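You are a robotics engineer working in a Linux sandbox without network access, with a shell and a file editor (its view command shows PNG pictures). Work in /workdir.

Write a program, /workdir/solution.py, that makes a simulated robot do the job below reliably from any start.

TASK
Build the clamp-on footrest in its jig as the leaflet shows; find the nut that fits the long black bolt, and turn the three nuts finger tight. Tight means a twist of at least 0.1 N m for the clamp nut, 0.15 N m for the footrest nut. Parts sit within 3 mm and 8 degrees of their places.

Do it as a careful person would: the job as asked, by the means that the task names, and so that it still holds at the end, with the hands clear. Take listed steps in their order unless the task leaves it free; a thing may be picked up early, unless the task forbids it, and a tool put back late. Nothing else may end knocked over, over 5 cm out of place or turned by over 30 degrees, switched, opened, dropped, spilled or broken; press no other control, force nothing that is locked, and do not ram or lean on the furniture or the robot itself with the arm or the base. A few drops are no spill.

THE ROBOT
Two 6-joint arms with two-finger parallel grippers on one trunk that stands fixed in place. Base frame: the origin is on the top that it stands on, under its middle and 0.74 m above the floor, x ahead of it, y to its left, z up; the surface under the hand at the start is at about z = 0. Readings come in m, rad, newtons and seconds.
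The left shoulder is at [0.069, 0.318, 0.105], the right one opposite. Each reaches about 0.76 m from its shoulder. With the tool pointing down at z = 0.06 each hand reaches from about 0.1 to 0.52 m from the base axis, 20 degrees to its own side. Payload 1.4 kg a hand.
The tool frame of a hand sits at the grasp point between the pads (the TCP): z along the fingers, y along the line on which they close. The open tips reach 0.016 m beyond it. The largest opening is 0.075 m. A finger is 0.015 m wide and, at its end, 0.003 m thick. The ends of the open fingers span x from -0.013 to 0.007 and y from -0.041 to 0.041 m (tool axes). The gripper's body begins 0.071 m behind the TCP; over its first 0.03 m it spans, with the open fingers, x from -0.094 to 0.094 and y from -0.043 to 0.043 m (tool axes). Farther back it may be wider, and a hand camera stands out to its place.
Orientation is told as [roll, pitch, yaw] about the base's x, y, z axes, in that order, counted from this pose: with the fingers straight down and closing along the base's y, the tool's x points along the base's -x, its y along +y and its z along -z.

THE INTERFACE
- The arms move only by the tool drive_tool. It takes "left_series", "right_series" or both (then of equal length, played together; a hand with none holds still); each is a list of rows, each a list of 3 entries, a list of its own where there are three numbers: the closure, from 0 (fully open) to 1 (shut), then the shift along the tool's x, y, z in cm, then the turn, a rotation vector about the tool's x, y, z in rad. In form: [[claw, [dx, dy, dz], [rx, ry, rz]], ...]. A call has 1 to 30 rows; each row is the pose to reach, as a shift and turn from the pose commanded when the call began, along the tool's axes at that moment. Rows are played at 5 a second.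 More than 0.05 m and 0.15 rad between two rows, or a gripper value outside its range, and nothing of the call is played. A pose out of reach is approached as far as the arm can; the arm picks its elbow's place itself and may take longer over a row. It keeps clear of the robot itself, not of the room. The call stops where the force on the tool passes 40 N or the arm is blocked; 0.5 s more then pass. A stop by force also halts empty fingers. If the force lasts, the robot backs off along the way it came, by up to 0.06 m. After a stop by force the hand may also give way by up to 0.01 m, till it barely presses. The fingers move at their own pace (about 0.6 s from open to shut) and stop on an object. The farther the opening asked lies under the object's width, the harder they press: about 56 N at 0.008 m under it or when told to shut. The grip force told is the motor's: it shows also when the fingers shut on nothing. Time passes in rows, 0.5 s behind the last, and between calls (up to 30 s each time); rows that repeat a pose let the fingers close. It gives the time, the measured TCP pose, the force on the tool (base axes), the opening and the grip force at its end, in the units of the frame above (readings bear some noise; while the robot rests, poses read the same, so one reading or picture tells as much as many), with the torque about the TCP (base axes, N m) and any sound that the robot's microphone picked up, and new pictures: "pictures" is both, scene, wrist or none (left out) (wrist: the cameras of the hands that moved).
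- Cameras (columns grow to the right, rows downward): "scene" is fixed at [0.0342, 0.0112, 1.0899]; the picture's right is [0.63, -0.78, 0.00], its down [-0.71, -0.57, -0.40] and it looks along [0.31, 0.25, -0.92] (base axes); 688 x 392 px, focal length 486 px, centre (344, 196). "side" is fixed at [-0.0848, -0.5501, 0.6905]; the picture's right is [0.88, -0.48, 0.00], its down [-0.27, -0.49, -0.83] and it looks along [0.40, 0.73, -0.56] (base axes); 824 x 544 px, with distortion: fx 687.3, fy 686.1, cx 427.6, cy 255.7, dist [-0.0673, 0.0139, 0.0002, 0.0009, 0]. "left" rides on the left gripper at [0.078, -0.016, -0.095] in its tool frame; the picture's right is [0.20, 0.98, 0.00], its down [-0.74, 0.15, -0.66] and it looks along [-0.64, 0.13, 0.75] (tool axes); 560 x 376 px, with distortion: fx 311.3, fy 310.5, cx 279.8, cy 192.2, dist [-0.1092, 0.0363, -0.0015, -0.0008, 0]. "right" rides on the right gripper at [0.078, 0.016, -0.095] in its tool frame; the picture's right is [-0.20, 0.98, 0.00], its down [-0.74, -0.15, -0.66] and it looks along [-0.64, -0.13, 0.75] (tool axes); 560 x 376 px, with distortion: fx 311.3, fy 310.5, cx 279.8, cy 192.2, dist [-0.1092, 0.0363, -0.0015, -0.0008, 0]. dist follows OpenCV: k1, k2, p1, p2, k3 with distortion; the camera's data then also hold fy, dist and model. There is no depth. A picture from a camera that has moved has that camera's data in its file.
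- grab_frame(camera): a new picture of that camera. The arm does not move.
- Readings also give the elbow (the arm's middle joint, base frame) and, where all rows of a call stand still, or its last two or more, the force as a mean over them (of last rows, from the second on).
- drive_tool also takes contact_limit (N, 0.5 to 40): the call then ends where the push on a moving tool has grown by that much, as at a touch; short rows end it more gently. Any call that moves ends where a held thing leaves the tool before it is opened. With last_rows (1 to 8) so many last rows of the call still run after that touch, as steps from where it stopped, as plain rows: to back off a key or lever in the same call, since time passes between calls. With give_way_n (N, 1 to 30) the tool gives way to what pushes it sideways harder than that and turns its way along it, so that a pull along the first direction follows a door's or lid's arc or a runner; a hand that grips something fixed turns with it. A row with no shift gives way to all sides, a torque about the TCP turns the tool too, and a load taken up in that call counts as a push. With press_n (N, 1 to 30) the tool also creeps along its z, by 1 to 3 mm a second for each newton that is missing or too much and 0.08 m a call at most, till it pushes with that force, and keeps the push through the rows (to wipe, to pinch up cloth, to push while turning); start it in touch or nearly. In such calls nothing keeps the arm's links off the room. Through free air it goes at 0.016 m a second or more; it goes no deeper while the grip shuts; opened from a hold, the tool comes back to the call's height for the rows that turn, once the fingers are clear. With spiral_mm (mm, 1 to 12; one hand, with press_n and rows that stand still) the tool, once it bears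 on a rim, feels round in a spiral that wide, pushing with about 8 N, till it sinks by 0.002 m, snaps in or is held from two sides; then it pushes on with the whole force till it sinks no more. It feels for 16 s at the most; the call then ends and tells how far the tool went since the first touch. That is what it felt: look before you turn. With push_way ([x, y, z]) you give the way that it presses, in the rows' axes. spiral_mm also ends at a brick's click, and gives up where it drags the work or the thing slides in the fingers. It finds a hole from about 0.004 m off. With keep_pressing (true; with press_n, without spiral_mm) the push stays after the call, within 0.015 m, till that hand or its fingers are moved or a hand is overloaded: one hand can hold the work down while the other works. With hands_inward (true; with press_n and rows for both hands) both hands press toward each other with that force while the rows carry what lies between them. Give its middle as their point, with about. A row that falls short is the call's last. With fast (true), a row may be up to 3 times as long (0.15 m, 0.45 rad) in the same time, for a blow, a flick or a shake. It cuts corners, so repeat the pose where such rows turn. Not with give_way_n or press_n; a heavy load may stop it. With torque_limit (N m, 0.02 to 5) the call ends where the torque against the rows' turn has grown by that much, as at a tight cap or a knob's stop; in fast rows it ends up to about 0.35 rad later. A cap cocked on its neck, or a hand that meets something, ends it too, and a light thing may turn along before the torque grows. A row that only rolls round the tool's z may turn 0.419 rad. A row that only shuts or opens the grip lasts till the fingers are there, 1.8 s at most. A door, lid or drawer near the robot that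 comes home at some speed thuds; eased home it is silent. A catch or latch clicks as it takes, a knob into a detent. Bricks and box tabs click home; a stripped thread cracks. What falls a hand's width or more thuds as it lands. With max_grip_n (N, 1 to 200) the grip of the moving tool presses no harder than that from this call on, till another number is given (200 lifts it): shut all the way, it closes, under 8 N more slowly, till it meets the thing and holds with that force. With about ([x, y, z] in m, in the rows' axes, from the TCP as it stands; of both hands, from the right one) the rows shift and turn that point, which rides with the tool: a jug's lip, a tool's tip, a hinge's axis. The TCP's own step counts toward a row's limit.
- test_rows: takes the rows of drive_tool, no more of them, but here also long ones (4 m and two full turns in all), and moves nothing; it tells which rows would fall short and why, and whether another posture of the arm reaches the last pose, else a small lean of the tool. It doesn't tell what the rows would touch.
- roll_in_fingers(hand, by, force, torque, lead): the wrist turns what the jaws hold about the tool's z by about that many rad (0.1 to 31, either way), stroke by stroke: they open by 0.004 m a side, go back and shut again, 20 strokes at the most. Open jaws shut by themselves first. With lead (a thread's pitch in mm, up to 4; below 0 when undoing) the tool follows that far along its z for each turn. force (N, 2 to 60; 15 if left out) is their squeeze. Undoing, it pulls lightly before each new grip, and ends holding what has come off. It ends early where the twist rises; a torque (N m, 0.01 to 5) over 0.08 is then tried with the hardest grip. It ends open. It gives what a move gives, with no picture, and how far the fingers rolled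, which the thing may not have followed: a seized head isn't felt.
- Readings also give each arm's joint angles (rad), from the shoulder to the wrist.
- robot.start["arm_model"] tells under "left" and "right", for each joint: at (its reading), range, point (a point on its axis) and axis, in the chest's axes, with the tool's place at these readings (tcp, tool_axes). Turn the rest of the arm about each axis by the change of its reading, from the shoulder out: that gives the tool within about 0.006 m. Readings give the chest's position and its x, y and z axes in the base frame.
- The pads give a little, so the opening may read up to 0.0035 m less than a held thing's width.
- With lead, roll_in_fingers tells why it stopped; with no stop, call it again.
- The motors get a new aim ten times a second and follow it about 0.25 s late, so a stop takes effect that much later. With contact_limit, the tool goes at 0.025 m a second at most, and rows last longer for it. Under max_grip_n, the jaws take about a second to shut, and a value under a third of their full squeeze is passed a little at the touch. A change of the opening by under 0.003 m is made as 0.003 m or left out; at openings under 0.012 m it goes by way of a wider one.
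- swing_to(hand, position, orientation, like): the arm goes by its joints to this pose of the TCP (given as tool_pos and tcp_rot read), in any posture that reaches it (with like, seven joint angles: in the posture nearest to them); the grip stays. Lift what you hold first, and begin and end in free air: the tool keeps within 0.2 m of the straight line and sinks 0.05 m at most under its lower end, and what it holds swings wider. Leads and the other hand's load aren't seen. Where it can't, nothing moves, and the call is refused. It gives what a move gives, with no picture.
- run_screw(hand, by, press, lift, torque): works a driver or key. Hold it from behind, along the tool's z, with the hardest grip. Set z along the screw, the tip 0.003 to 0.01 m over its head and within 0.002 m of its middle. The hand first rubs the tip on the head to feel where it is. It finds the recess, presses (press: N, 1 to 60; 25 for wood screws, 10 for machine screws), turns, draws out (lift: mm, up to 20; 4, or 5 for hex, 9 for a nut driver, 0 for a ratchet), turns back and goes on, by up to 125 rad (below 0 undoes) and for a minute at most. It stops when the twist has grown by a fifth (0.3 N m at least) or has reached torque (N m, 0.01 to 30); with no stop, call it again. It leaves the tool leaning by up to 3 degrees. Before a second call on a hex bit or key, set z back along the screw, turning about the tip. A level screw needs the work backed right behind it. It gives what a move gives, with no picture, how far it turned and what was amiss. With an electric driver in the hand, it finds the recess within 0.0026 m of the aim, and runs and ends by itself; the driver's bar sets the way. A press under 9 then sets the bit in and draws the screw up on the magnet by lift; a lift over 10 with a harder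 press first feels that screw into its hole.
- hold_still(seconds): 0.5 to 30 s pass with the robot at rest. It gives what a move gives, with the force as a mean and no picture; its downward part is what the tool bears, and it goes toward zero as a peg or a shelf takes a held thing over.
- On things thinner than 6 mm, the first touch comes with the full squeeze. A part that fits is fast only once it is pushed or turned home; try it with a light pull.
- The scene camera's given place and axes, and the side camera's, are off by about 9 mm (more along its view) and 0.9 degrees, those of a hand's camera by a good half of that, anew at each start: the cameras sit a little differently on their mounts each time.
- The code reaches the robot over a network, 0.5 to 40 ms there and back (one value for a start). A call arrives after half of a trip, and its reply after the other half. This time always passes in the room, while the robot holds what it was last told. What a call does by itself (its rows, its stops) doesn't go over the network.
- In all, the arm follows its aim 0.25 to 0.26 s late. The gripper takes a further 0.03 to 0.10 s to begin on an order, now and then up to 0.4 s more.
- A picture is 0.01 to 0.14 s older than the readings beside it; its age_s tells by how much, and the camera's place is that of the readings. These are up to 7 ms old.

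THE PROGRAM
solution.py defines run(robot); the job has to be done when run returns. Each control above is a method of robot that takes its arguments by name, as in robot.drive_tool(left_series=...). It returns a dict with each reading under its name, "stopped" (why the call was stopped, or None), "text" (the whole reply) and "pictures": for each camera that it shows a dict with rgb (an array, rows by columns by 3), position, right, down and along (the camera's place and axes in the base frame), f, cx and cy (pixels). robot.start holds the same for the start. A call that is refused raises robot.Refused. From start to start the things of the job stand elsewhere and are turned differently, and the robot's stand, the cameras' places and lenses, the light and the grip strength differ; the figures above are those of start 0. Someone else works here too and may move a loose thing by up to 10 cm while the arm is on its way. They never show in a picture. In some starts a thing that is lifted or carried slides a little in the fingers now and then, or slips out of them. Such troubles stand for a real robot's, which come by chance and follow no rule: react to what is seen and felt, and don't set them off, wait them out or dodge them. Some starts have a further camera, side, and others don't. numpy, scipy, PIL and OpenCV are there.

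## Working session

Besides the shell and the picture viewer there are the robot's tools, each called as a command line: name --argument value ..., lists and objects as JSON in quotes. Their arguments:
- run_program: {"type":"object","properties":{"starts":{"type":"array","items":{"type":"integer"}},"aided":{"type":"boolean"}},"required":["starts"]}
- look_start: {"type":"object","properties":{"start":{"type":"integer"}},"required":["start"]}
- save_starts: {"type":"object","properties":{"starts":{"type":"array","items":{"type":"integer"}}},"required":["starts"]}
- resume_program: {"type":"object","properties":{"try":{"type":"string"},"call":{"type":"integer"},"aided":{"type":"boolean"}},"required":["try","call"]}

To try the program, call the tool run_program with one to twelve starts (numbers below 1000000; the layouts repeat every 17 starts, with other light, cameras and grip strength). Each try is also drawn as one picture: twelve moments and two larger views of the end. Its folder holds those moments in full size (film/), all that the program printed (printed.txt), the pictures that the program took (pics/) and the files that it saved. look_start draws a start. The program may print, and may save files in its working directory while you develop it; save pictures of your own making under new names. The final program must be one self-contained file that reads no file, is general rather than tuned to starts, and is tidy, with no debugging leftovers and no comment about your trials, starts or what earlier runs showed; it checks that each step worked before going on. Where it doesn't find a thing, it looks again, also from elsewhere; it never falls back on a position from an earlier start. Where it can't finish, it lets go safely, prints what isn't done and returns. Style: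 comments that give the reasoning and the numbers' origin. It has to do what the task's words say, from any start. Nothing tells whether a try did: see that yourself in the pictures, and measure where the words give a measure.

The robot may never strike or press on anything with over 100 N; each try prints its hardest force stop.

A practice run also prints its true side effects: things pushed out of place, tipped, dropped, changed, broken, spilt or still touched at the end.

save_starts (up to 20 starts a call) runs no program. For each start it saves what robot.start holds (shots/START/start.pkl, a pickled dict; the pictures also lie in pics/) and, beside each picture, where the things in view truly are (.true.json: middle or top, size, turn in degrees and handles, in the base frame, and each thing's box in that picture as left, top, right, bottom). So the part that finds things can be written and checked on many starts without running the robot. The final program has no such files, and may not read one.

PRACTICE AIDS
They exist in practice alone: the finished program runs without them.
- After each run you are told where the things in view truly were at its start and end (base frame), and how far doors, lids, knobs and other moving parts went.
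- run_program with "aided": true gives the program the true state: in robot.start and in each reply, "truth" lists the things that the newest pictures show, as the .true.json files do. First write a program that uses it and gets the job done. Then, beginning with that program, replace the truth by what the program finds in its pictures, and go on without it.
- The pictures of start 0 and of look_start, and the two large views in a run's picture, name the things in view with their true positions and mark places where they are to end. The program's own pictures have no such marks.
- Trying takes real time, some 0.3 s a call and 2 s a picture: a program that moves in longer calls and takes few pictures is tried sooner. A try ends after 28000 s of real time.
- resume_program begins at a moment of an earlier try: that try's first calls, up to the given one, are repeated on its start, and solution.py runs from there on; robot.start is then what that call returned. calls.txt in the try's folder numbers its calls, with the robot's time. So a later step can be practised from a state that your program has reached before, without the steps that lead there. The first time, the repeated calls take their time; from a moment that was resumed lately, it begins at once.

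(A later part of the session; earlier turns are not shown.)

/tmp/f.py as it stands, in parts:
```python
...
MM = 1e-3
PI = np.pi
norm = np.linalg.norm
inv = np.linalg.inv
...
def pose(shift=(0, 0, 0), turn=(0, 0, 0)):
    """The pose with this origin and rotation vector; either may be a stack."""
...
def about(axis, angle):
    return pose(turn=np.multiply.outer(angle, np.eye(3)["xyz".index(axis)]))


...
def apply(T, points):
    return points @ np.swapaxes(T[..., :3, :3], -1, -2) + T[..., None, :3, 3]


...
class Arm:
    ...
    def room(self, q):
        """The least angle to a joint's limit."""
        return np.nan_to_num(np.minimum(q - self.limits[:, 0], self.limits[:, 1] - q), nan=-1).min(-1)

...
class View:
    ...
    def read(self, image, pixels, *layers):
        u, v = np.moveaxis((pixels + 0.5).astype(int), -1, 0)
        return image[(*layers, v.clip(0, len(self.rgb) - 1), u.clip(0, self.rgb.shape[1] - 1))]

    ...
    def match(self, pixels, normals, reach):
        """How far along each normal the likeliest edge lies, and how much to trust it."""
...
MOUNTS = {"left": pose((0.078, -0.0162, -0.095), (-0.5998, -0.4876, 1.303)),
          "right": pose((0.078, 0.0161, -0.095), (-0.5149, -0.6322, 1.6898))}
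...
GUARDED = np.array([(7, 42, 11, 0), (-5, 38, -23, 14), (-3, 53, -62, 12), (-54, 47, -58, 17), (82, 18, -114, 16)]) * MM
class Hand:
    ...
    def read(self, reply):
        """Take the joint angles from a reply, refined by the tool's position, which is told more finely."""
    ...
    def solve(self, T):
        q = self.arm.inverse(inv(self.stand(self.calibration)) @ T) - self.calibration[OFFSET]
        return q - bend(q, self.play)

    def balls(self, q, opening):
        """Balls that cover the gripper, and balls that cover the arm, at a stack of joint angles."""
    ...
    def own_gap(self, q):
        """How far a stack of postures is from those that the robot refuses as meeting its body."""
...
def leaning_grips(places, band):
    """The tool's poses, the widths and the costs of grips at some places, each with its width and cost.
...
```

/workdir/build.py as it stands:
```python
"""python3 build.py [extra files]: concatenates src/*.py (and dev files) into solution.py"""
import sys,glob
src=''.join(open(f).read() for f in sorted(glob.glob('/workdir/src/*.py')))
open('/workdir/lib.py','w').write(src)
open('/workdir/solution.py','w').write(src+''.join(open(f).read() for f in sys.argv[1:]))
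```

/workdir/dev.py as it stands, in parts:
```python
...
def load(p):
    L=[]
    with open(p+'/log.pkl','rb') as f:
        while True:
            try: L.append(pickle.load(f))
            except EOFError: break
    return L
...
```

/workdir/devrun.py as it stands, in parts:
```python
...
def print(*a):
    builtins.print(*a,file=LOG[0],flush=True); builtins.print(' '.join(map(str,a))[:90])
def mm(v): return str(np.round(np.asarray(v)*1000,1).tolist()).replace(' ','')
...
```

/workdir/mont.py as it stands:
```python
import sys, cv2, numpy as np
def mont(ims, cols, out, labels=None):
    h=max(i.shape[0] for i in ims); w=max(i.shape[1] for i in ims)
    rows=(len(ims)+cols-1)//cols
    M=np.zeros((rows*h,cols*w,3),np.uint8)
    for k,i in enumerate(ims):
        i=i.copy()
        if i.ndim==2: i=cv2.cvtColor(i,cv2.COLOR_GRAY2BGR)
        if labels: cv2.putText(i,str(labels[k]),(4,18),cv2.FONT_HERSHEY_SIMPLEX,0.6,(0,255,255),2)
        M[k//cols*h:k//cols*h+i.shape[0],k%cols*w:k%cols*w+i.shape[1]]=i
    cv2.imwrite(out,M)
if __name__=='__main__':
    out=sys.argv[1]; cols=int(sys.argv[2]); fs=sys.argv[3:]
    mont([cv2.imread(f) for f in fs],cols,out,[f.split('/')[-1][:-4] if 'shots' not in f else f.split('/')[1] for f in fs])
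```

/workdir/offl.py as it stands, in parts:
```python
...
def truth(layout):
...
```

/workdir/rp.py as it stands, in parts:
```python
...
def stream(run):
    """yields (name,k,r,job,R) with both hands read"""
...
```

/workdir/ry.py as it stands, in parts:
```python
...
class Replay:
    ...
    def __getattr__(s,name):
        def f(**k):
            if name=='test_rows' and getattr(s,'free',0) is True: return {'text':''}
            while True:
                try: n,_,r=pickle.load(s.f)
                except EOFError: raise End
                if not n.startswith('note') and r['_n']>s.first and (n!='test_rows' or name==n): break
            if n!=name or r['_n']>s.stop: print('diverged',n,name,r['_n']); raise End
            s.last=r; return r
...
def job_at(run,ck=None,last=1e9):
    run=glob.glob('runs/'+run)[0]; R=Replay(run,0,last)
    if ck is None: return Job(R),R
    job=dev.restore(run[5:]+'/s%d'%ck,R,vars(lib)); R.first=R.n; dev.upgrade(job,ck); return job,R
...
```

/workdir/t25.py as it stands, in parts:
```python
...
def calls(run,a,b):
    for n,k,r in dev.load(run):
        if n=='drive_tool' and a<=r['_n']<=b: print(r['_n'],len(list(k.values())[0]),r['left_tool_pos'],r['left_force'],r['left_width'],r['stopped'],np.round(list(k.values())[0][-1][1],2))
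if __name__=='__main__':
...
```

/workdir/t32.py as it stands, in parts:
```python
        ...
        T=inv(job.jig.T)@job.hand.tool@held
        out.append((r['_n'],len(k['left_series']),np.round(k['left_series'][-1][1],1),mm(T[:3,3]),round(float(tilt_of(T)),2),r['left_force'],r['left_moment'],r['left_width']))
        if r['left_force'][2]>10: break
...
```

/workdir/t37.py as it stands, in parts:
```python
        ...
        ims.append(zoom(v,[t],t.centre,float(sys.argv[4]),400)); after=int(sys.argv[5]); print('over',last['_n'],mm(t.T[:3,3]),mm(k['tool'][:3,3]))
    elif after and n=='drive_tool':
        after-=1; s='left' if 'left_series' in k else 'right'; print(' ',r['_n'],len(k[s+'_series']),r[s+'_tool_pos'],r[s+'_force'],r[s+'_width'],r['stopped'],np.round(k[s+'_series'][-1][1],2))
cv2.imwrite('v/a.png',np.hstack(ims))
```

```bash
cd /workdir; for f in runs/026*; do echo -n "$f: "; grep -E "^ at .* -?[01]\.[0-9]$" $f/notes.txt | sed 's/.*,\(.*\)\] \(.*\)/\1(\2)/' | tr '\n' ' '; echo; done; sed -n 1,165p src/g_calib.py
```

```text
runs/026_start52: 1.5(0.2) 
runs/026_start53: 1.0(1.8) 0.9(0.2) 
runs/026_start54: 2.5(-0.8) 1.7(0.2) 
runs/026_start55: 0.9(0.2) 
runs/026_start64: 1.1(0.2) 2.2(0.7) 
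runs/026_start65: 1.6(0.3) 2.1(0.4) 2.4(0.4) 
runs/026_start66: 2.1(0.7) 
runs/026_start67: 
runs/026_start68: 1.1(0.4) 0.8(0.4) 
runs/026_start73: 3.6(0.4) 3.9(0.4) 3.6(0.4) 3.1(0.5) 4.2(0.4) 2.9(0.7) 
runs/026_start74: 6.4(0.2) 9.5(0.2) 
runs/026_start80: 2.2(0.2) 


# ---------------------------------------------------------------------------------- calibration

def blue(rgb):
    """The jig's blue: its share of blue over red is about 0.25, and the table's about -0.3."""
    rgb = cv2.blur(rgb, (3, 3)).astype(float)
    return (rgb[..., 2] - rgb[..., 0]) / (rgb[..., 2] + rgb[..., 0] + 10) > 0.06


def jig_guesses(views):
    """Places on the table where a patch of the plate's size is blue and its surroundings are not."""
    xs, ys = np.arange(0, 0.62, 0.005), np.arange(-0.75, 0.8, 0.005)
    cells = grid(xs, ys, [0.015])
    count = total = 0
    for view in views:
        pixels = view.project(cells)
        count = count + view.shows(pixels)
        total = total + view.shows(pixels) * view.read(blue(view.rgb), pixels)
    share = (total / np.maximum(count, 1)).reshape(len(xs), len(ys))
    score = 2 * ndimage.uniform_filter(share, 25, mode="constant") - 1.5 * ndimage.uniform_filter(share, 41)
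    score = ndimage.gaussian_filter(score, 1)
    peaks = np.argwhere((score == ndimage.maximum_filter(score, 31)) & (score > 0.25))
    return [pose((xs[i], ys[j], 0)) for i, j in sorted(peaks, key=lambda p: -score[tuple(p)])[:3]]


def tour(hand, q):
    """An order of these postures that always goes to the nearest one next."""
    left, order, at = list(range(len(q))), [], hand.q
    while left:
        order.append(min(left, key=lambda i: norm((q[i] - at) * (2, 1, 1, 1, 1, 1))))
        left.remove(order[-1])
        at = q[order[-1]]
    return order


def views_from(bench, hand, postures):
    views = []
    for i in tour(hand, postures):
        try:
            bench.travel(hand, postures[i], hold=5)
            if not hand.held and hand.opening < OPEN:
                hand.grip(OPEN)
            views.append(hand.look())
        except Trouble as trouble:
            print("a view is left out:", trouble)
    return views


def jig_views(bench, hand, jig, count):
    """Pictures of the jig from postures that differ as much as they can."""
    for lowest, farthest in ((0.6, 0.36), (0.4, 0.46)):       # lower and farther only if the jig is out of reach
        q, _ = bench.viewpoints(hand, jig[:3, 3] + (0, 0, 0.02), np.arange(0.2, farthest, 0.05), lowest=lowest)
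        q = q[::len(q) // 1200 + 1]
        q = q[bench.clearance(hand, q, floor=hand.floor - 0.01) > 0.015]
        if len(q) > 20 * count:
            break
    if len(q) < count:
        raise Trouble("the jig cannot be seen from enough sides")
    spread = q * (1, 1, 1, 1, 1.3, 0.6)
    chosen = [norm(spread - spread.mean(0), axis=1).argmin()]
    while len(chosen) < count:
        chosen.append(norm(spread[:, None] - spread[chosen], axis=2).min(1).argmax())
    return views_from(bench, hand, q[chosen])


def calibrate(hand, views, jig, jig_known):
    """Fit the hand's calibration, and the jig's pose unless it is known, to pictures of the jig. Returns that pose."""
    if len(views) < 5:
        raise Trouble("too few views of the jig")
    q, play = np.array([view.q for view in views]), np.array([view.play for view in views])

    def place(x):
        cameras = hand.tool_at(q, play, x[:17]) @ hand.mount(x[:17])
        return inv(cameras) @ moved(jig, np.r_[x[17:19], 0, 0, 0, x[19]])

    doubt = np.r_[CALIBRATION_DOUBT, [1e-6] * 3 if jig_known else (0.015, 0.015, 0.3)]
    x = np.r_[hand.calibration, 0, 0, 0]
    if not hand.calibrated:
        # At first the jig shows up to 50 pixels from where it is expected, too far to match edges.
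        # So the middles of the blue patches are matched first, and the jig's turn by their overlap.
        patches = []
        for view, T in zip(views, place(x)):
            labels, n = ndimage.label(blue(view.rgb) & ~view.blind)
            near = ndimage.binary_dilation(view.silhouette(JIG, T), iterations=25)
            patches.append(ndimage.binary_fill_holes(labels == 1 + np.bincount(labels[near], minlength=n + 2)[1:].argmax()))
        middle = np.array([[0, 0, 0.015]])
        for step in range(7):
            if step in (2, 4) and not jig_known:
                def overlap(yaw):
                    masks = [view.silhouette(JIG, T) & ~view.blind for view, T in zip(views, place(np.r_[x[:19], yaw]))]
                    return sum((a & b).sum() / max((a | b).sum(), 1) for a, b in zip(masks, patches))
                best = max(x[19] + (np.arange(-PI, PI, PI / 18) if step == 2 else np.arange(-0.12, 0.13, 0.03)), key=overlap)
                jig, x[19] = jig @ about("z", best), 0
                x[17:19] = about("z", -best)[:2, :2] @ x[17:19]
            masks = [view.silhouette(JIG, T) & ~view.blind for view, T in zip(views, place(x))]
            good = np.array([min(a.sum(), b.sum()) > 1500 for a, b in zip(masks, patches)])
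            if good.sum() < 4:
                raise Trouble("no jig here")
            miss = np.array([np.subtract(ndimage.center_of_mass(b), ndimage.center_of_mass(a))[::-1]
                             for a, b, ok in zip(masks, patches, good) if ok]).ravel()
            at = np.array([views[0].pixels(apply(place(x + 1e-6 * e), middle))[good].ravel()
                           for e in np.vstack([np.zeros(20), np.eye(20)])])
            J = (at[1:] - at[0]).T / 1e-6
            w = 1 / (1 + (miss / (60 if step < 2 else 8)) ** 2) / 4 ** 2
            x += np.linalg.solve(J.T @ (J * w[:, None]) + np.diag(doubt ** -2), J.T @ (w * miss) - x / doubt ** 2)
    # Edges of one picture err together by about 0.3 pixels, so each of some hundreds counts as 5 pixels.
    sights = [(view, JIG, ()) for view in views]
    x, _ = fit(sights, place, x, doubt, (10, 8, 6, 5, 4, 3), np.zeros(20), noise=5)
    # Now the fingers are near enough to be matched too. They tie the camera to the tool.
    hand.calibration, hand.calibrated = x[:17], True
    bare = [copy.copy(hand.place_camera(view)) for view in views if view.width > OPEN - 0.001]
    for view in bare:
        view.blind = np.arange(len(view.blind))[:, None] + 0 * view.blind > RAIL_ROW
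    x, _ = fit(sights + [(view, OPEN_FINGERS, ()) for view in bare],
               lambda x: np.concatenate([place(x), [inv(hand.mount(x[:17]))] * len(bare)]),
               x, doubt, (10, 8, 6, 4, 3, 2, 2), np.zeros(20), noise=5)
    found = fit(sights, place, x, np.full(20, 1e-9), (2,))[1]
    if found < 0.35:
        hand.calibration, hand.calibrated = np.zeros(17), False
        raise Trouble("the jig's edges do not fit")
    hand.calibration = x[:17]
    for view in views:
        hand.sample = hand.place_camera(view)
    jig = moved(jig, np.r_[x[17:19], 0, 0, 0, x[19]])
    hand.table = table_tone(views, jig)
    note("calibrated", len(views), round(found, 2))
    return jig


def survey(bench, hand, centre, radius, seen):
    """Look over the table round a centre, till it all has been seen well from two sides, as far as it can be."""
    cells = grid(np.arange(-0.03, 0.56, 0.025), np.arange(-0.7, 0.76, 0.025), [0.005])
    cells = cells[norm(cells[:, :2] - centre[:2], axis=1) < radius]
    random, sample = np.random.default_rng(len(seen)), hand.sample
    q = random.uniform(np.maximum(hand.arm.limits[:, 0] + 0.06, (-1.8, -0.8, 0.8, 0.2, 0.7, -3)),
                       np.minimum(hand.arm.limits[:, 1] - 0.06, (1.8, 0.8, 2.4, 3, 2.45, 3)), (30000, 6))
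    tools = hand.tool_at(q)
    keep = (tools[:, 2, 3] > hand.floor + 0.02) & (tools[:, 2, 3] < 0.25) & ((tools @ hand.mount())[:, 2, 2] < -0.45)
    q = q[keep & (tools[:, 0, 3] > 0.05) & (abs(tools[:, 1, 3]) < 0.65)][:1000]
    q = q[hand.own_gap(q) > 0.03]
    q = q[bench.clearance(hand, q, floor=hand.floor - 0.01) > 0.015]

    def quality(camera):
        """About the pixels per millimetre on each cell, up to 1.2."""
        eye, local = camera[:3, 3], apply(inv(camera), cells)
        rays = cells - eye
        length = norm(rays, axis=1)
        hidden = ~sample.shows(sample.pixels(local)) | (local[:, 2] < 0)
        for post in [(0, 0)] + [other.arm.base for other in bench.hands]:
            t = np.clip(rays[:, :2] @ (post - eye[:2]) / (rays[:, :2] ** 2).sum(1), 0, 1)
            hidden |= norm(eye[:2] + t[:, None] * rays[:, :2] - post, axis=1) < 0.045
        return np.minimum(0.31 / length * np.sqrt(eye[2] / length), 1.2) * ~hidden

    best = np.sort([np.zeros(len(cells))] * 2 + [quality(view.T) for view in seen], axis=0)[-2:]
    options = np.array([quality(camera) for camera in hand.tool_at(q) @ hand.mount()])
    chosen = []
    while len(chosen) < 16:
        gain = (np.maximum(options - best[1], 0) + 0.6 * np.maximum(np.minimum(options, best[1]) - best[0], 0)).sum(1)
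        gain[chosen] = 0
        if gain.max() < 5:
            break
        chosen.append(gain.argmax())
        best = np.sort([*best, options[chosen[-1]]], axis=0)[-2:]
    return views_from(bench, hand, q[chosen])
```

```bash
cd /workdir; sed -n '/^def fit/,$p' src/d_view.py; cat t35.py
```

```text
def fit(sights, place, x, doubt, reaches, mean=None, noise=1.0):
    """Find the numbers x that lay the shapes' edges on the edges in the pictures.

    sights lists (view, shape, screens), and place(x) gives each shape's pose in its camera's frame.
    doubt is the spread of x about the mean beforehand, and noise that of an edge in pixels. Edges
    are sought within each of the reaches in turn. Returns x and the share of edges that were found.
    """
    x = np.array(x, float)
    mean = x.copy() if mean is None else mean
    weight = np.diag(np.power(doubt, -2.0))
    found = 0
    for reach in reaches:
        poses = place(x)
        change = np.array([place(x + 1e-6 * e) - poses for e in np.eye(len(x))]) / 1e-6
        rows = []
        for i, (view, shape, screens) in enumerate(sights):
            points, pixels, normals = view.edges(shape, poses[i], screens)
            if len(points):
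                at = apply(poses[i], points)
                pull = np.stack([((view.pixels(at + 1e-6 * e) - pixels) * normals).sum(1) for e in np.eye(3)], 1)
                J = np.einsum("ma,kma->mk", pull / 1e-6, apply(change[:, i], points))
                rows.append((J, *view.match(pixels, normals, reach)))
        if not rows:
            return x, 0
        J, offset, trust = map(np.concatenate, zip(*rows))
        step = np.zeros(len(x))
        for _ in range(4):      # reweighting leaves out the edges that belong to something else
            w = trust / (1 + (4 * (offset - J @ step) / reach) ** 2) / noise ** 2
            step = np.linalg.solve(J.T @ (J * w[:, None]) + weight, J.T @ (w * offset) + weight @ (mean - x))
        x += step
        found = (trust * (abs(offset - J @ step) < 0.7)).sum() / max(len(trust), 30)
    return x, found


def locate(thing, views, doubt, reaches, others=(), pivot=None):
    """A thing's pose, refined within the doubt: shift and turn along the pivot's axes, or the base's at its middle."""
    pivot = pose(thing.centre) if pivot is None else pivot
    cameras, rest = inv([view.T for view in views]), inv(pivot) @ thing.T
    sights = [(view, thing.shape, [(other.shape, C @ other.T) for other in others if other is not thing])
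              for view, C in zip(views, cameras)]
    x, _ = fit(sights, lambda x: cameras @ moved(pivot, x) @ rest, np.zeros(6), np.maximum(doubt, 1e-6), reaches, noise=2)
    return moved(pivot, x) @ rest


def measure(views, things, doubts, anchors=(), reaches=(4, 3, 2, 2), held=None, pivots=None):
    """Refine the things' poses together with the cameras', which the anchors pin down.

    Each thing has a doubt: shift and turn along the axes of its pivot, by default its own frame.
    One of them may be held, and so rides with the first camera. Returns their poses and the cameras'.
    """
    poses = np.array([thing.T for thing in [*things, *anchors]])
    pivots = np.array([thing.T for thing in things] if pivots is None else pivots).reshape(-1, 4, 4)
    # A calibrated camera errs by about 1.5 mm and 0.006 rad, counted at what it looks at.
    spots = np.array([view.T for view in views]) @ up(0.16)
    doubt = np.r_[np.tile([1.5 * MM] * 3 + [0.006] * 3, len(views)), np.ravel(doubts)]
    rides = np.array([thing is held for thing in [*things, *anchors]])[:, None, None]

    def unpack(x):
        x = x.reshape(-1, 6)
        cameras = moved(spots, x[:len(views)]) @ up(-0.16)
        now = np.concatenate([moved(pivots, x[len(views):]) @ inv(pivots) @ poses[:len(things)], poses[len(things):]])
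        return np.where(rides, cameras[0] @ inv(views[0].T) @ now, now), cameras

    def place(x):
        now, cameras = unpack(x)
        return (inv(cameras)[:, None] @ now).reshape(-1, 4, 4)

    shapes = [thing.shape for thing in [*things, *anchors]]
    sights = [(view, shape, [(other, T) for k, (other, T) in enumerate(zip(shapes, inv(view.T) @ poses)) if k != i])
              for view in views for i, shape in enumerate(shapes)]
    x, _ = fit(sights, place, np.zeros(len(doubt)), np.maximum(doubt, 1e-6), reaches, noise=2)
    now, cameras = unpack(x)
    return now[:len(things)], cameras


def scan(thing, views, shifts, turns=(np.eye(4),), others=(), slack=0):
    """Try the thing at these shifts (base axes) and turns (its own axes); edges may be off by the slack.

    Returns the best pose and its score: 1 if the pictures have an edge along all of its edges, 0 by chance.
    """
    best = thing.T, -1
    for turn in turns:
        T, total, count = thing.T @ turn, 0, 0
        for view in views:
            camera = inv(view.T)
            points, _, normals = view.edges(thing.shape, camera @ T,
                                            [(other.shape, camera @ other.T) for other in others if other is not thing])
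            every = slice(None, None, len(points) // 120 + 1)
            points = apply(camera @ T, points[every])
            at = view.pixels(np.float32(points) + np.float32(shifts @ camera[:3, :3].T)[:, None])
            grain = (view.read(view.grains, at, np.digitize(view.focal[0] * slack / points[:, 2], (1.4, 2.8, 5.6)))
                     if slack else view.read(view.grain, at))
            agree = (grain * (normals[every] @ (1, -1j)) ** 2).real
            total, count = total + (agree * view.shows(at)).sum(1), count + len(points)
        if count and total.max() / max(count, 40) > best[1]:
            best = pose(shifts[total.argmax()]) @ T, total.max() / max(count, 40)
    return best


def square(half, step, heights=(0,)):
    steps = np.arange(-round(half / step), round(half / step) + 1) * step
    return grid(steps, steps, heights)
from rp import *; mm=lib.mm
def r1(v): return ','.join('%.1f'%x for x in np.asarray(v)*1000)
for run in sys.argv[2:]:
    run='runs/026_start'+run; J=truth(int(run.split('start')[1]))[1]; prev=None; c=0
    for n,k,r,job,R in stream(run):
        if n=='note:sight2' and k['part'][0]=='bracket':
            T={N[t['name']]:t for t in R.last.get('truth',[]) if t['name'] in N}
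            if k['things'][-1][0]!='bolt' or 'bolt' not in T or 'bracket' not in T: continue
            a=np.radians(T['bracket']['yaw']); hole=np.array(T['bracket']['centre'])-J+.0455*np.array([np.cos(a),np.sin(a),0])
            b=np.array(T['bolt']['centre'])-J; top=b+(b-(0,-.045,0))*1.0
            G=inv(job.jig.T); eh=(G@k['part'][1]@(.0455,0,0,1))[:2]; et=(G@k['things'][-1][1]@(0,0,.105,1))[:2]
            cam=(G@k['cameras'][1])[:3,3]-(0,-.045,.15)
            cur='true hole %s bolt %s t%d | est hole %s top %s'%(r1(hole[:2]),r1(b[:2]),T['bolt']['tilt'],r1(eh),r1(et))
            if k['touching']:
                print(run[-2:],prev,'-> z%.0f'%((G@k['part'][1])[2,3]*1000),'cam',np.round(cam*100) if not c else ''); c+=1
                if c>=int(sys.argv[1]): break
            prev=cur
```

```bash
cd /workdir; cat > t38.py <<'EOF'
from rp import *; mm=lib.mm
for run in ['026_start73','026_start55']:
    prev=None; out=[]; since=0
    for n,k,r,job,R in stream('runs/'+run):
        if 'left_tool_pos' not in r: continue
        if n=='drive_tool' and 'left_series' in k: tl=r['time']; 
        elif prev is not None and n=='drive_tool' and prev['left_width']<.06: out.append('%.0f-%.0f:%s'%(prev['time']-tl,r['time']-tl,mm(np.subtract(r['left_tool_pos'],prev['left_tool_pos']))))
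        prev=r
    print(run,' '.join(out[:22]))
EOF
python3 t38.py; python3 t35.py 4 65 73
```

```text
026_start73 0-8:[-0.2,-0.1,-0.5] 8-9:[0.1,0.3,-0.1] 0-7:[0.4,-0.2,0.2] 7-8:[0.1,0.0,0.1] 0-8:[-0.4,0.1,-0.3] 8-10:[-0.1,0.0,-0.1] 0-7:[0.3,-0.3,0.8] 7-9:[0.1,-0.1,0.2] 0-8:[0.2,-0.3,1.1] 8-10:[0.1,-0.1,0.2] 0-7:[0.5,-0.3,0.7] 7-8:[0.1,-0.1,0.2] 0-8:[-0.4,-0.2,-0.2] 8-10:[0.0,0.0,0.0] 0-7:[0.4,-0.4,0.5] 7-9:[0.2,0.1,0.1] 0-2:[0.2,0.0,0.3] 2-4:[0.1,-0.1,0.2] 0-8:[0.4,-0.1,0.4] 8-10:[0.1,0.0,0.1] 0-7:[0.4,-0.1,0.5] 7-8:[0.1,-0.2,0.4]
026_start55 0-8:[-0.5,-0.3,-1.0] 8-10:[-0.1,0.0,-0.1] 0-6:[0.3,0.0,0.3] 6-8:[0.1,0.0,0.1] 0-8:[-0.3,0.1,-0.3] 8-11:[-0.1,0.1,-0.2] 0-6:[0.2,-0.1,0.4] 6-10:[0.3,0.0,0.2] 0-8:[0.0,0.2,-1.1] 8-9:[0.0,0.0,0.0] 0-7:[0.3,-0.1,0.5] 7-8:[0.0,-0.2,0.1] 0-8:[-0.3,0.0,-0.2] 8-10:[-0.1,0.0,-0.1] 0-7:[0.3,-0.1,0.4] 7-9:[-0.1,-0.1,0.3] 0-8:[0.1,-0.4,0.3] 8-9:[0.0,-0.1,0.0] 0-6:[0.2,-0.2,0.3] 6-7:[0.1,0.0,0.0] 0-8:[-0.3,0.3,-0.2] 8-11:[-0.1,0.1,-0.1]
65 true hole -2.0,-46.5 bolt -0.0,-45.0 t0 | est hole -1.3,-45.7 top -1.4,-45.1 -> z151 cam [-26.  -8.   7.]
65 true hole -3.0,-46.5 bolt -0.0,-45.0 t0 | est hole -1.4,-45.3 top -1.4,-45.3 -> z151 cam 
65 true hole -1.0,-46.5 bolt -0.0,-45.0 t0 | est hole -0.3,-45.8 top -1.4,-45.4 -> z151 cam 
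65 true hole -3.0,-46.5 bolt -0.0,-45.0 t0 | est hole -2.2,-45.1 top -1.4,-45.4 -> z151 cam 
73 true hole -2.0,-46.5 bolt -0.0,-45.0 t0 | est hole -0.1,-45.1 top -0.3,-45.1 -> z151 cam [-26.  -9.   7.]
73 true hole -4.0,-47.5 bolt -0.0,-45.0 t0 | est hole -0.5,-45.8 top -0.5,-45.1 -> z150 cam 
73 true hole -2.0,-46.5 bolt -0.0,-45.0 t0 | est hole 1.0,-44.9 top -0.6,-45.2 -> z151 cam 
73 true hole -7.0,-47.5 bolt -0.0,-45.0 t0 | est hole -2.9,-44.8 top -0.8,-45.1 -> z150 cam 
```

```bash
cd /workdir; python3 - <<'EOF'
import glob,re,collections
D=collections.defaultdict(list)
for f in sorted(glob.glob('runs/02[1-6]*/notes.txt')):
    L=open(f).read().split('\n')
    for i,l in enumerate(L):
        m=re.match(r'inspect (.*?) \d+ \[(.*?)\] (.*?) \[(.*?)\] (\S+)',l)
        if m:
            s=max(map(float,m[2].split())); nxt=' '.join(L[i+1:i+6]).split('inspect')[0]
            ok='held' in nxt
            D[m[3]].append(('%.2f'%s)[1:]+('' if ok else '?')+('t' if float(m[5])>.2 else ''))
for k,v in D.items(): print(k,' '.join(sorted(v)[:26]),'... n',len(v),'median',sorted(v)[len(v)//2])
EOF
```

```text
bolt .17? .23?t .27?t .33?t .68 .68 .69 .69? .69? .69? .70 .70 .70? .71 .71? .72 .72 .72 .73 .74 .74 .74 .74 .74 .75 .75 ... n 35 median .72
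U-bolt .10? .12? .15? .23? .27?t .31?t .49 .49 .50 .50 .50 .51 .51 .52 .52 .54 .54 .54 .54 .56 .56 .56 .57 .57 .59 .59 ... n 31 median .54
tube .24? .78 .79 .79 .80 .81 .81 .81 .82 .82 .82 .82 .82 .82 .83 .83 .83 .83? .84 .84 .85 .85 .85 .85 .86 .87 ... n 28 median .83
saddle .13? .16? .17? .17? .18? .20? .23? .27? .27? .29? .29? .30? .33? .68 .71 .72 .72 .74 .75 .75 .76 .77 .77 .77 .77 .78 ... n 41 median .76
bracket .00? .05? .09?t .10? .14? .14? .16? .18? .19?t .21?t .23? .24? .25? .25? .25? .26? .26?t .27t .30?t .32?t .58t .65?t .66 .67 .69? .75 ... n 61 median .77
clamp nut .31? .35 .36?t .36?t .37 .38? .39 .40 .40 .40 .40 .40? .40? .41? .42 .42 .42?t .43 .44 .44 .44? .46 .46 .46 .46? .47 ... n 47 median .46
rubber .76 .81 .83 .83 .83 .84 .84 .85 .85 .85 .86 .86 .86 .89 .90 ... n 15 median .85
washer .06? .38?t .38?t .45?t .45?t .48?t .74 .75 .80t .83 .83t .84? .84? .85 .85t .86 .86 .86? .87 .87 .87 .88 .90 ... n 23 median .84?
footrest nut .60? .60? .61? .62 .62? .62? .63 .63 .63 .64 .65 .65 .65? .66 .66 .67? .67? .68 .69? .69? .70 .70 .71 .72 .72 .73 ... n 26 median .66
puck .02? ... n 1 median .02?
oversize nut .67? .67? ... n 2 median .67?
undersize nut .64? .64? ... n 2 median .64?
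```

```bash
cd /workdir; cut -c1-150 runs/026_start66/notes.txt | head -50; echo; sed -n '/checkpoint 9/,$p' runs/026_start64/notes.txt | cut -c1-130
```

```text
calibrated 14 0.44
near bolt [('[118.8,253.7,52.5]', np.float32(0.48406503))]
calibrated 10 0.56
checkpoint 0 call 90
inspect bolt 3 [0.17] bolt [189.1,224.6,0.0] 0.0
seek bolt 0.14 5 [('[207.9,76.7,7.9]', 0.46), ('[304.2,148.8,7.9]', 0.44), ('[176.5,78.5,7.9]', 0.43)]
inspect bolt 3 [0.23] bolt [215.8,135.8,9.8] 1.61
inspect bolt 3 [0.33] bolt [353.0,146.1,9.8] 1.61
inspect bolt 3 [0.27] bolt [167.9,122.8,9.8] 1.61
seek bolt 0.28 15 [('[117.8,252.8,52.5]', 0.75), ('[324.2,396.7,7.9]', 0.44), ('[97.5,113.1,52.5]', 0.39)]
inspect bolt 3 [0.7] bolt [116.8,253.7,-0.0] 0.0
bring left bolt 3.08 lean 0.40
Trouble: the left arm stopped: out of reach
inspect bolt 3 [0.69] bolt [117.1,253.3,-0.0] 0.0
inspect bolt 3 [0.69] bolt [116.7,253.0,-0.0] 0.0
Trouble: the bolt is out of reach
inspect bolt 3 [0.69] bolt [117.7,253.7,0.0] 0.0
bring left bolt 1.57 lean 0.30
 over 0.55 [-0.5,-0.5,0.0]
 at [0.4,-0.8,2.1] 0.7
Trouble: the fingers missed the bolt: they read 39.4 mm
Trouble: the left arm stopped: out of reach
Trouble: the left arm stopped: out of reach
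FAILED bolt given up after 5 tries
Trouble: the left arm stopped: out of reach
Trouble: the left arm stopped: out of reach
Trouble: the left arm stopped: out of reach
Trouble: the left arm stopped: out of reach
Trouble: the left arm stopped: out of reach

checkpoint 9 call 789
inspect footrest nut 3 [0.42 0.67 0.45 0.57] footrest nut [112.7,374.0,0.0] 0.0
inspect footrest nut 3 [0.41 0.6  0.46 0.57] footrest nut [115.7,374.4,-0.0] 0.0
Trouble: the footrest nut is out of reach
inspect footrest nut 3 [0.49 0.69 0.49 0.59] footrest nut [112.8,373.5,0.0] 0.0
inspect footrest nut 3 [0.39 0.6  0.45 0.58] footrest nut [115.4,374.4,-0.0] 0.0
Trouble: the footrest nut is out of reach
inspect footrest nut 3 [0.47 0.69 0.47 0.59] footrest nut [113.3,373.6,0.0] 0.0
inspect footrest nut 3 [0.4  0.61 0.46 0.58] footrest nut [115.4,374.1,-0.0] 0.0
Trouble: the footrest nut is out of reach
inspect footrest nut 3 [0.46 0.67 0.48 0.58] footrest nut [113.1,373.7,-0.0] 0.0
inspect footrest nut 3 [0.43 0.62 0.45 0.57] footrest nut [115.3,374.5,-0.0] 0.0
Trouble: the footrest nut is out of reach
inspect footrest nut 3 [0.47 0.66 0.49 0.57] footrest nut [112.8,372.5,0.0] 0.0
bring left footrest nut 1.03 lean 0.30
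 over 0.71 [1.5,0.0,0.0]
 at [-0.9,-0.6,2.2] 0.7
 held 0.18 0.14 4.0 -0.5
put down footrest nut [199.0,522.6,0.0] 0.0
Trouble: the left arm stopped: stopped in row 17 (left hand): the held thing left the tool; the commanded pose is now the measured
FAILED footrest nut given up after 5 tries
TROUBLE dropped at [200.4,523.9,71.2]
```

```bash
cd /workdir; for d in runs/0[12]*; do s=${d##*start}; l=$((s%17)); if [ $l = 13 -o $l = 15 ] && [ -f $d/notes.txt ]; then echo "$d L$l: $(grep -E '^(bring|Trouble|FAILED|DONE|TROUBLE)' $d/notes.txt | cut -c1-50 | uniq -c | tr -s ' ' | tr '\n' ';' | cut -c1-420)"; fi; done; python3 - <<'EOF'
from offl import *
for l in range(17):
    T,J=truth(l); r=sorted((round(float(norm(c[:2]-(.069,.318))*1000)),k) for k,c,_,_ in T)
    print(l,np.round(J[:2]*1000),r[:3],r[-2:])
EOF
cat t4.py
```

```text
runs/018_start30 L13:  1 bring left footrest nut 0.92 lean 0.30; 1 TROUBLE the left hand has come down on something; 1 bring left footrest nut 2.83 lean 0.20; 1 TROUBLE the left arm stopped: out of reach; 1 TROUBLE the jig cannot be seen from enough sides;
runs/018_start32 L15:  1 bring left bolt 0.29 lean 0.40; 1 TROUBLE the left hand has come down on something; 1 bring left bolt 0.29 lean 0.40; 1 TROUBLE the left hand has come down on something; 1 bring left bolt 0.58 lean 0.30; 1 TROUBLE the left hand has come down on something;
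runs/023_start47 L13:  1 Trouble: the clamp nut has moved; 4 Trouble: the clamp nut is out of reach; 1 FAILED clamp nut given up after 5 tries;
runs/023_start49 L15:  5 Trouble: no free way; 1 FAILED bolt given up after 5 tries; 1 Trouble: no free way;
runs/026_start64 L13:  4 Trouble: the footrest nut is out of reach; 1 bring left footrest nut 1.03 lean 0.30; 1 Trouble: the left arm stopped: stopped in row 17 (; 1 FAILED footrest nut given up after 5 tries; 1 TROUBLE dropped at [200.4,523.9,71.2];
runs/026_start66 L15:  1 bring left bolt 3.08 lean 0.40; 1 Trouble: the left arm stopped: out of reach; 1 Trouble: the bolt is out of reach; 1 bring left bolt 1.57 lean 0.30; 1 Trouble: the fingers missed the bolt: they read 39; 2 Trouble: the left arm stopped: out of reach; 1 FAILED bolt given up after 5 tries; 5 Trouble: the left arm stopped: out of reach;
0 [348. 383.] [(88, 'clamp nut'), (120, 'rubber'), (123, 'footrest nut')] [(364, 'clamp nut'), (484, 'tube')]
1 [348. 433.] [(115, 'footrest nut'), (140, 'clamp nut'), (202, 'bracket')] [(447, 'tube'), (477, 'rubber')]
2 [348. 133.] [(145, 'rubber'), (167, 'U-bolt'), (195, 'bolt')] [(504, 'washer'), (559, 'footrest nut')]
3 [348. 233.] [(86, 'clamp nut'), (96, 'saddle'), (177, 'U-bolt')] [(366, 'undersize nut'), (416, 'washer')]
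4 [348. 133.] [(167, 'U-bolt'), (193, 'tube'), (227, 'bracket')] [(502, 'washer'), (513, 'clamp nut')]
5 [348. 233.] [(98, 'footrest nut'), (101, 'clamp nut'), (177, 'U-bolt')] [(397, 'washer'), (420, 'saddle')]
6 [348. 133.] [(98, 'clamp nut'), (139, 'saddle'), (167, 'U-bolt')] [(456, 'rubber'), (533, 'footrest nut')]
7 [348. 433.] [(170, 'saddle'), (172, 'bracket'), (244, 'oversize nut')] [(401, 'washer'), (444, 'rubber')]
8 [348. 133.] [(135, 'bolt'), (167, 'U-bolt'), (216, 'clamp nut')] [(454, 'footrest nut'), (524, 'washer')]
9 [348. 133.] [(81, 'bolt'), (167, 'U-bolt'), (209, 'rubber')] [(516, 'clamp nut'), (586, 'footrest nut')]
10 [298.  83.] [(141, 'U-bolt'), (200, 'bolt'), (209, 'tube')] [(499, 'washer'), (609, 'footrest nut')]
11 [348. 133.] [(128, 'bolt'), (167, 'U-bolt'), (171, 'clamp nut')] [(494, 'washer'), (507, 'clamp nut')]
12 [348. 133.] [(146, 'saddle'), (167, 'U-bolt'), (186, 'tube')] [(528, 'footrest nut'), (561, 'clamp nut')]
13 [348. 433.] [(74, 'footrest nut'), (165, 'tube'), (196, 'bracket')] [(416, 'saddle'), (436, 'rubber')]
14 [348. 233.] [(136, 'bolt'), (160, 'clamp nut'), (177, 'U-bolt')] [(423, 'clamp nut'), (453, 'footrest nut')]
15 [298.  83.] [(80, 'bolt'), (141, 'U-bolt'), (204, 'tube')] [(487, 'washer'), (529, 'clamp nut')]
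16 [298.  83.] [(141, 'U-bolt'), (162, 'bolt'), (186, 'tube')] [(465, 'washer'), (510, 'footrest nut')]
from offl import *
import pickle
def start(l): return pickle.load(open(f'shots/{l}/start.pkl','rb'))
lib.Hand.allowed=lambda s,q: s.own_gap(q).min()>0.002
lib.views_from=lambda b,h,q: q
for l in eval(sys.argv[1]):
    R=Fake(start(l)); R.next=R.start; job=Job(R); hs=job.hands; B=job.bench; h=hs[0]; hs[1].calibrated=True; hs[1].sample=hs[1].look(); hs[1].q=h.q=PARKED
    T,J=truth(l); jig=pose(J); TT=true_things('start%d'%l,jig); job.jig=Thing('jig',jig,JIG); t0=time.time()
    o=['L',np.ptp(jig_views(B,h,jig,10),axis=0).round(1)]; B.lean=9
    B.leaflets=[Thing('leaflet',pose((max(J[0]+.12,max(t.T[0,3] for t in TT)+.025),y,0))) for y in(-.21,.21,.63)]
    B.things=[job.jig,Thing('rest',jig@pose((-.12,-.002,0))@about('z',PI/2))]+TT
    o+=['R',np.ptp(jig_views(B,hs[1],jig,10),axis=0).round(1)]
    for step in job.steps:
        k=step.kind; t=[t for t in TT if t.kind==k][0]; TT.remove(t)
        t.T[2,3]={'bracket':.0101,'tube':.014,'U-bolt':.003}.get(k,0)
        e=[raised(t.T@twins(k),LIFT),job.ways(step)]
        p=plan_grip(B,h,grips(k),e); nv=len(B.postures_to_see(h,t.centre,3)); t.rest=resting(k)
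        if not p or nv<3: o.append('**%s v%d'%(k[:3],nv))
        B.things.remove(t); h.floor=.09; q0=h.q
        if p:
            seat=e[1][p[3][1],0]; h.held=Thing(k,inv(p[1])); h.width=p[2]; hover=step.stops[0][0]*MM+.012-seat[2,3]
            path=h.solve(up(np.r_[hover-.012,0,hover])@seat@p[1]); h.q=path[-1]
            q=B.posture_to_watch(hs[1],h,path); B.route(hs[1],q); c=(h.tool_at(path[0])@h.held.T@np.r_[h.held.shape.centre,1])[:3]
            a=(hs[1].tool_at(q)@hs[1].mount())[:3,3]-c; b=(h.tool_at(path[0])@h.mount())[:3,3]-c
            o.append('%s %.0f/%.0f'%(k[:2],norm(a)*100,np.degrees(np.arccos(a@b/norm(a)/norm(b))))); h.held=None; h.q=q0
        t.T=jig@step.seat; B.things.append(t)
    print(l,'%.0fs'%(time.time()-t0),*o)
```

```bash
cd /workdir; python3 build.py; cat > t39.py <<'EOF'
from ry import *
job,R=job_at('026_start64',9); B=job.bench; h=job.hand
print(np.round(h.arm.limits.T,2), h.arm.base, np.round(h.calibration*1000,1))
nut=[t for t in B.things if t.kind=='footrest nut'][0]; nut.T=pose((.113,.3735,0))
for lean in np.arange(0.1,1.21,.1):
    out=[]
    for sg in (1,-1):
        T,_,_=leaning_grips([(pose((0,0,.0007))@about('z',y),0,0) for y in np.arange(0,2*PI,PI/48)],8*MM)
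        p=-np.arctan2(-T[:,2,0],-T[:,2,2]); T=T[abs(p-sg*lean)<.01]
        q=h.solve(nut.T@T); room=h.arm.room(q); g=np.where(room>0,h.own_gap(np.nan_to_num(q)),-1); i=g.argmax()
        out.append('%+.1f gap %.1f room %.2f q %s'%(sg*lean,g[i]*1000,room[i],np.round(q[i],2)))
    print(*out,sep=' | ')
EOF
python3 t39.py
```

```text
[[-2.58 -1.54  0.03 -1.54  0.03 -2.06]
 [ 3.02  2.06  3.05  1.54  3.11  2.06]] [0.06 0.3 ] [-0.8  3.9 -2.1 10.9 24.5 -7.5 -0.  -0.1  0.6 -1.2 -1.3 -1.1  2.7 -7.  -9.4  0.   2. ]
+0.1 gap -0.9 room 0.43 q [-0.64 -0.43  2.62  1.03  1.61 -0.56] | -0.1 gap -5.1 room 0.37 q [-0.83 -0.65  2.68  1.02  1.5  -0.62]
+0.2 gap -0.3 room 0.46 q [-0.55 -0.33  2.6   1.04  1.66 -0.53] | -0.2 gap -6.7 room 0.35 q [-0.94 -0.76  2.71  1.03  1.43 -0.66]
+0.3 gap 0.3 room 0.48 q [-0.47 -0.22  2.57  1.05  1.7  -0.51] | -0.3 gap -6.1 room 0.32 q [-1.06 -0.89  2.74  1.04  1.37 -0.64]
+0.4 gap -2.0 room 0.47 q [-0.43 -0.11  2.54  1.07  1.74 -0.45] | -0.4 gap -6.0 room 0.29 q [-1.2  -1.01  2.77  1.07  1.29 -0.69]
+0.5 gap -3.2 room 0.45 q [-0.4   0.01  2.5   1.09  1.77 -0.4 ] | -0.5 gap -7.2 room 0.27 q [-1.43 -1.06  2.78  1.13  1.13 -0.97]
+0.6 gap -3.9 room 0.42 q [-0.37  0.12  2.47  1.11  1.79 -0.36] | -0.6 gap -6.7 room 0.26 q [-1.7  -1.06  2.8   1.21  0.98 -1.25]
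+0.7 gap -2.8 room 0.34 q [-0.72  0.3   2.33  1.2   1.68 -0.13] | -0.7 gap -9.8 room 0.22 q [-2.01 -1.03  2.82  1.32  0.85 -1.53]
+0.8 gap 0.4 room 0.31 q [-0.63  0.4   2.31  1.22  1.72 -0.15] | -0.8 gap -12.8 room 0.09 q [-2.37 -0.91  2.84  1.45  0.79 -1.94]
+0.9 gap 3.0 room 0.28 q [-0.58  0.49  2.28  1.26  1.75 -0.14] | -0.9 gap -1000.0 room -0.37 q [-2.22 -0.35  2.74  1.37  0.87 -2.43]
+1.0 gap 4.5 room 0.24 q [-0.54  0.58  2.26  1.29  1.78 -0.13] | -1.0 gap -1000.0 room -0.54 q [-2.32 -0.18  2.73  1.38  0.88 -2.6 ]
+1.1 gap 2.6 room 0.20 q [-0.53  0.67  2.23  1.34  1.79 -0.11] | -1.1 gap -1000.0 room -0.67 q [-2.4  -0.02  2.72  1.38  0.9  -2.73]
+1.2 gap 1.0 room 0.15 q [-0.58  0.76  2.19  1.39  1.78 -0.07] | -1.2 gap -1000.0 room -0.77 q [-2.45  0.14  2.7   1.38  0.91 -2.83]
```

```bash
cd /workdir; cat > t39.py <<'EOF'
from ry import *
job,R=job_at('026_start64',9); B=job.bench; h=job.hand
def terms(q):
    s=h; balls = np.vstack([GUARDED[:-1], GUARDED[:-1] * (1, -1, 1, 1), GUARDED[-1:] * (1, np.sign(MOUNTS[s.side][1, 3]), 1, 1)])
    links, base = s.arm.links(q), np.r_[s.arm.base, 0]
    at = apply(links[..., 5, :, :] @ s.arm.tool, balls[:, :3]); shoulder, elbow = s.arm.points[1:3]
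    off = apply(inv(links[..., 1, :, :]), at) - shoulder; along = np.clip(off[..., 2:], 0, (elbow - shoulder)[2])
    g=np.array([norm(off - along * (0, 0, 1), axis=-1) - 0.04, norm(off, axis=-1) - 0.0465, norm(np.maximum(abs(at - base) - (0.018, 0.084, 0.051), 0), axis=-1) - 0.0205])-balls[:,3]
    i=np.argsort(g.ravel())[:2]; return [('USB'[k//9],k%9,round(g.ravel()[k]*1000,1)) for k in i.tolist()]
for c,w,z in (((.113,.3735),19,.7),((.117,.2535),19,.7),((.117,.2535),12,30),((.117,.2535),12,60),((.117,.2535),12,88)):
  print(c,w,z)
  for asides in ((0,),(-.5,.5),(-1,1)):
    out=[]
    for lean in (.1,.3,.5,.7,.9,1.1):
        a=np.multiply(asides,(75-w)/2-5)*MM
        T,_,_=leaning_grips([(pose((*c,z*MM))@about('z',y)@pose((0,s,0)),0,0) for y in np.arange(0,2*PI,PI/48) for s in a],8*MM)
        p=-np.arctan2(np.einsum('ij,ij->i',T[:,:3,0],[[0,0,-1]]*len(T)),-T[:,2,2]); T=T[abs(abs(p)-lean)<.01]
        q=h.solve(T); room=h.arm.room(q); g=np.where(room>0.03,h.own_gap(np.nan_to_num(q)),-1); i=g.argmax()
        t=terms(q[i])[0]; out.append('%.1f:%s%d %.0f'%(lean,*t))
    print('  ',asides,*out,sep=' | ')
for n,k,r in dev.load('runs/026_start64'):
    if n=='test_rows' and r['_n']>789: print(r['_n'],re.sub(r'\s+',' ',r['text'])[:110]) if r['_n']%3==0 else 0
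EOF
python3 t39.py | cut -c1-200 | head -40
```

```text
(0.113, 0.3735) 19 0.7
   | (0,) | 0.1:S6 -1 | 0.3:U8 0 | 0.5:U8 -3 | 0.7:U8 -3 | 0.9:B0 3 | 1.1:B4 3
   | (-0.5, 0.5) | 0.1:S8 3 | 0.3:B4 5 | 0.5:U8 3 | 0.7:U8 2 | 0.9:U8 8 | 1.1:B0 7
   | (-1, 1) | 0.1:B4 9 | 0.3:B4 8 | 0.5:B4 6 | 0.7:U8 6 | 0.9:B0 10 | 1.1:B0 8
(0.117, 0.2535) 19 0.7
   | (0,) | 0.1:U8 -0 | 0.3:U8 4 | 0.5:B0 2 | 0.7:B0 -4 | 0.9:B0 -6 | 1.1:B0 -9
   | (-0.5, 0.5) | 0.1:B5 0 | 0.3:B0 6 | 0.5:B0 4 | 0.7:B0 -2 | 0.9:B0 -4 | 1.1:B4 -6
   | (-1, 1) | 0.1:B5 0 | 0.3:B0 7 | 0.5:B0 5 | 0.7:B0 1 | 0.9:B0 -1 | 1.1:B4 -3
(0.117, 0.2535) 12 30
   | (0,) | 0.1:S2 -2 | 0.3:S2 2 | 0.5:B0 3 | 0.7:B0 -3 | 0.9:B0 -5 | 1.1:B0 -8
   | (-0.5, 0.5) | 0.1:S2 -4 | 0.3:S2 3 | 0.5:B0 4 | 0.7:B4 -1 | 0.9:B4 -2 | 1.1:B0 -5
   | (-1, 1) | 0.1:S2 -2 | 0.3:S2 7 | 0.5:B0 6 | 0.7:B0 1 | 0.9:B0 -1 | 1.1:B4 -3
(0.117, 0.2535) 12 60
   | (0,) | 0.1:S1 -6 | 0.3:S1 -1 | 0.5:B4 2 | 0.7:B4 1 | 0.9:U8 2 | 1.1:S0 -20
   | (-0.5, 0.5) | 0.1:B4 -3 | 0.3:B4 -1 | 0.5:B4 2 | 0.7:B4 1 | 0.9:U8 2 | 1.1:S0 -13
   | (-1, 1) | 0.1:B4 -2 | 0.3:S1 1 | 0.5:S1 4 | 0.7:S0 1 | 0.9:U8 1 | 1.1:S1 -4
(0.117, 0.2535) 12 88
   | (0,) | 0.1:U8 1 | 0.3:U8 1 | 0.5:S5 0 | 0.7:U2 -40 | 0.9:U2 -41 | 1.1:U3 -45
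   | (-0.5, 0.5) | 0.1:S0 1 | 0.3:S0 1 | 0.5:S5 -0 | 0.7:U2 -31 | 0.9:U2 -46 | 1.1:U2 -47
   | (-1, 1) | 0.1:S0 1 | 0.3:S0 0 | 0.5:S5 0 | 0.7:U2 -22 | 0.9:U2 -36 | 1.1:U2 -46
798 left hand would fall short: row 16, 17, 18 (row 16: the arm would meet the robot's body; short by 0.016 m and 
801 left hand would fall short: row 15, 16, 19 (row 15: the arm would meet the robot's body; short by 0.005 m and 
804 left hand would fall short: row 14, 15, 16, 17, 18, 19, 20, 21, 22 (row 14: the arm would meet the robot's bod
807 left hand would fall short: row 14, 15, 16, 17, 18 (row 14: the arm would meet the robot's body; short by 0.00
810 left hand would fall short: row 14, 15, 16, 17, 18, 19, 20, 21, 22 (row 14: the arm would meet the robot's bod
813 left hand would fall short: row 14, 15, 16, 17, 18, 19, 20, 21, 22 (row 14: the arm would meet the robot's bod
816 left hand would fall short: row 14, 15, 16, 17, 18 (row 14: the arm would meet the robot's body; short by 0.00
819 left hand would fall short: row 14, 15, 16, 17, 18, 22 (row 14: the arm would meet the robot's body; short by 
822 left hand would fall short: row 14, 15, 16, 17, 18, 19, 20, 21, 22 (row 14: the arm would meet the robot's bod
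843 left hand would fall short: row 16, 17, 18, 19, 20, 21 (row 16: the arm would meet the robot's body; short by 
846 left hand would fall short: row 15, 16, 17, 18 (row 15: the arm would meet the robot's body; short by 0.006 m 
849 left hand would fall short: row 15, 16, 17, 18, 19, 20, 21 (row 15: the arm would meet the robot's body; short
852 left hand would fall short: row 14, 15, 16, 17, 18, 19, 20, 21, 22 (row 14: the arm would meet the robot's bod
855 left hand would fall short: row 16, 17, 18, 19, 20 (row 16: the arm would meet the robot's body; short by 0.00
858 left hand would fall short: row 14, 15, 16, 17, 18 (row 14: the arm would meet the robot's body; short by 0.00
861 left hand would fall short: row 15, 16, 17, 18, 19, 20, 21, 22 (row 15: the arm would meet the robot's body; s
864 left hand would fall short: row 16, 17, 18, 19, 20, 21 (row 16: the arm would meet the robot's body; short by 
867 left hand would fall short: row 14, 15, 16, 17, 18, 22 (row 14: the arm would meet the robot's body; short by 
888 left hand would fall short: row 15, 16, 17, 18, 19, 20 (row 15: the arm would meet the robot's body; short by 
891 left hand would fall short: row 16, 17, 18, 19, 20, 21 (row 16: the arm would meet the robot's body; short by 
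```

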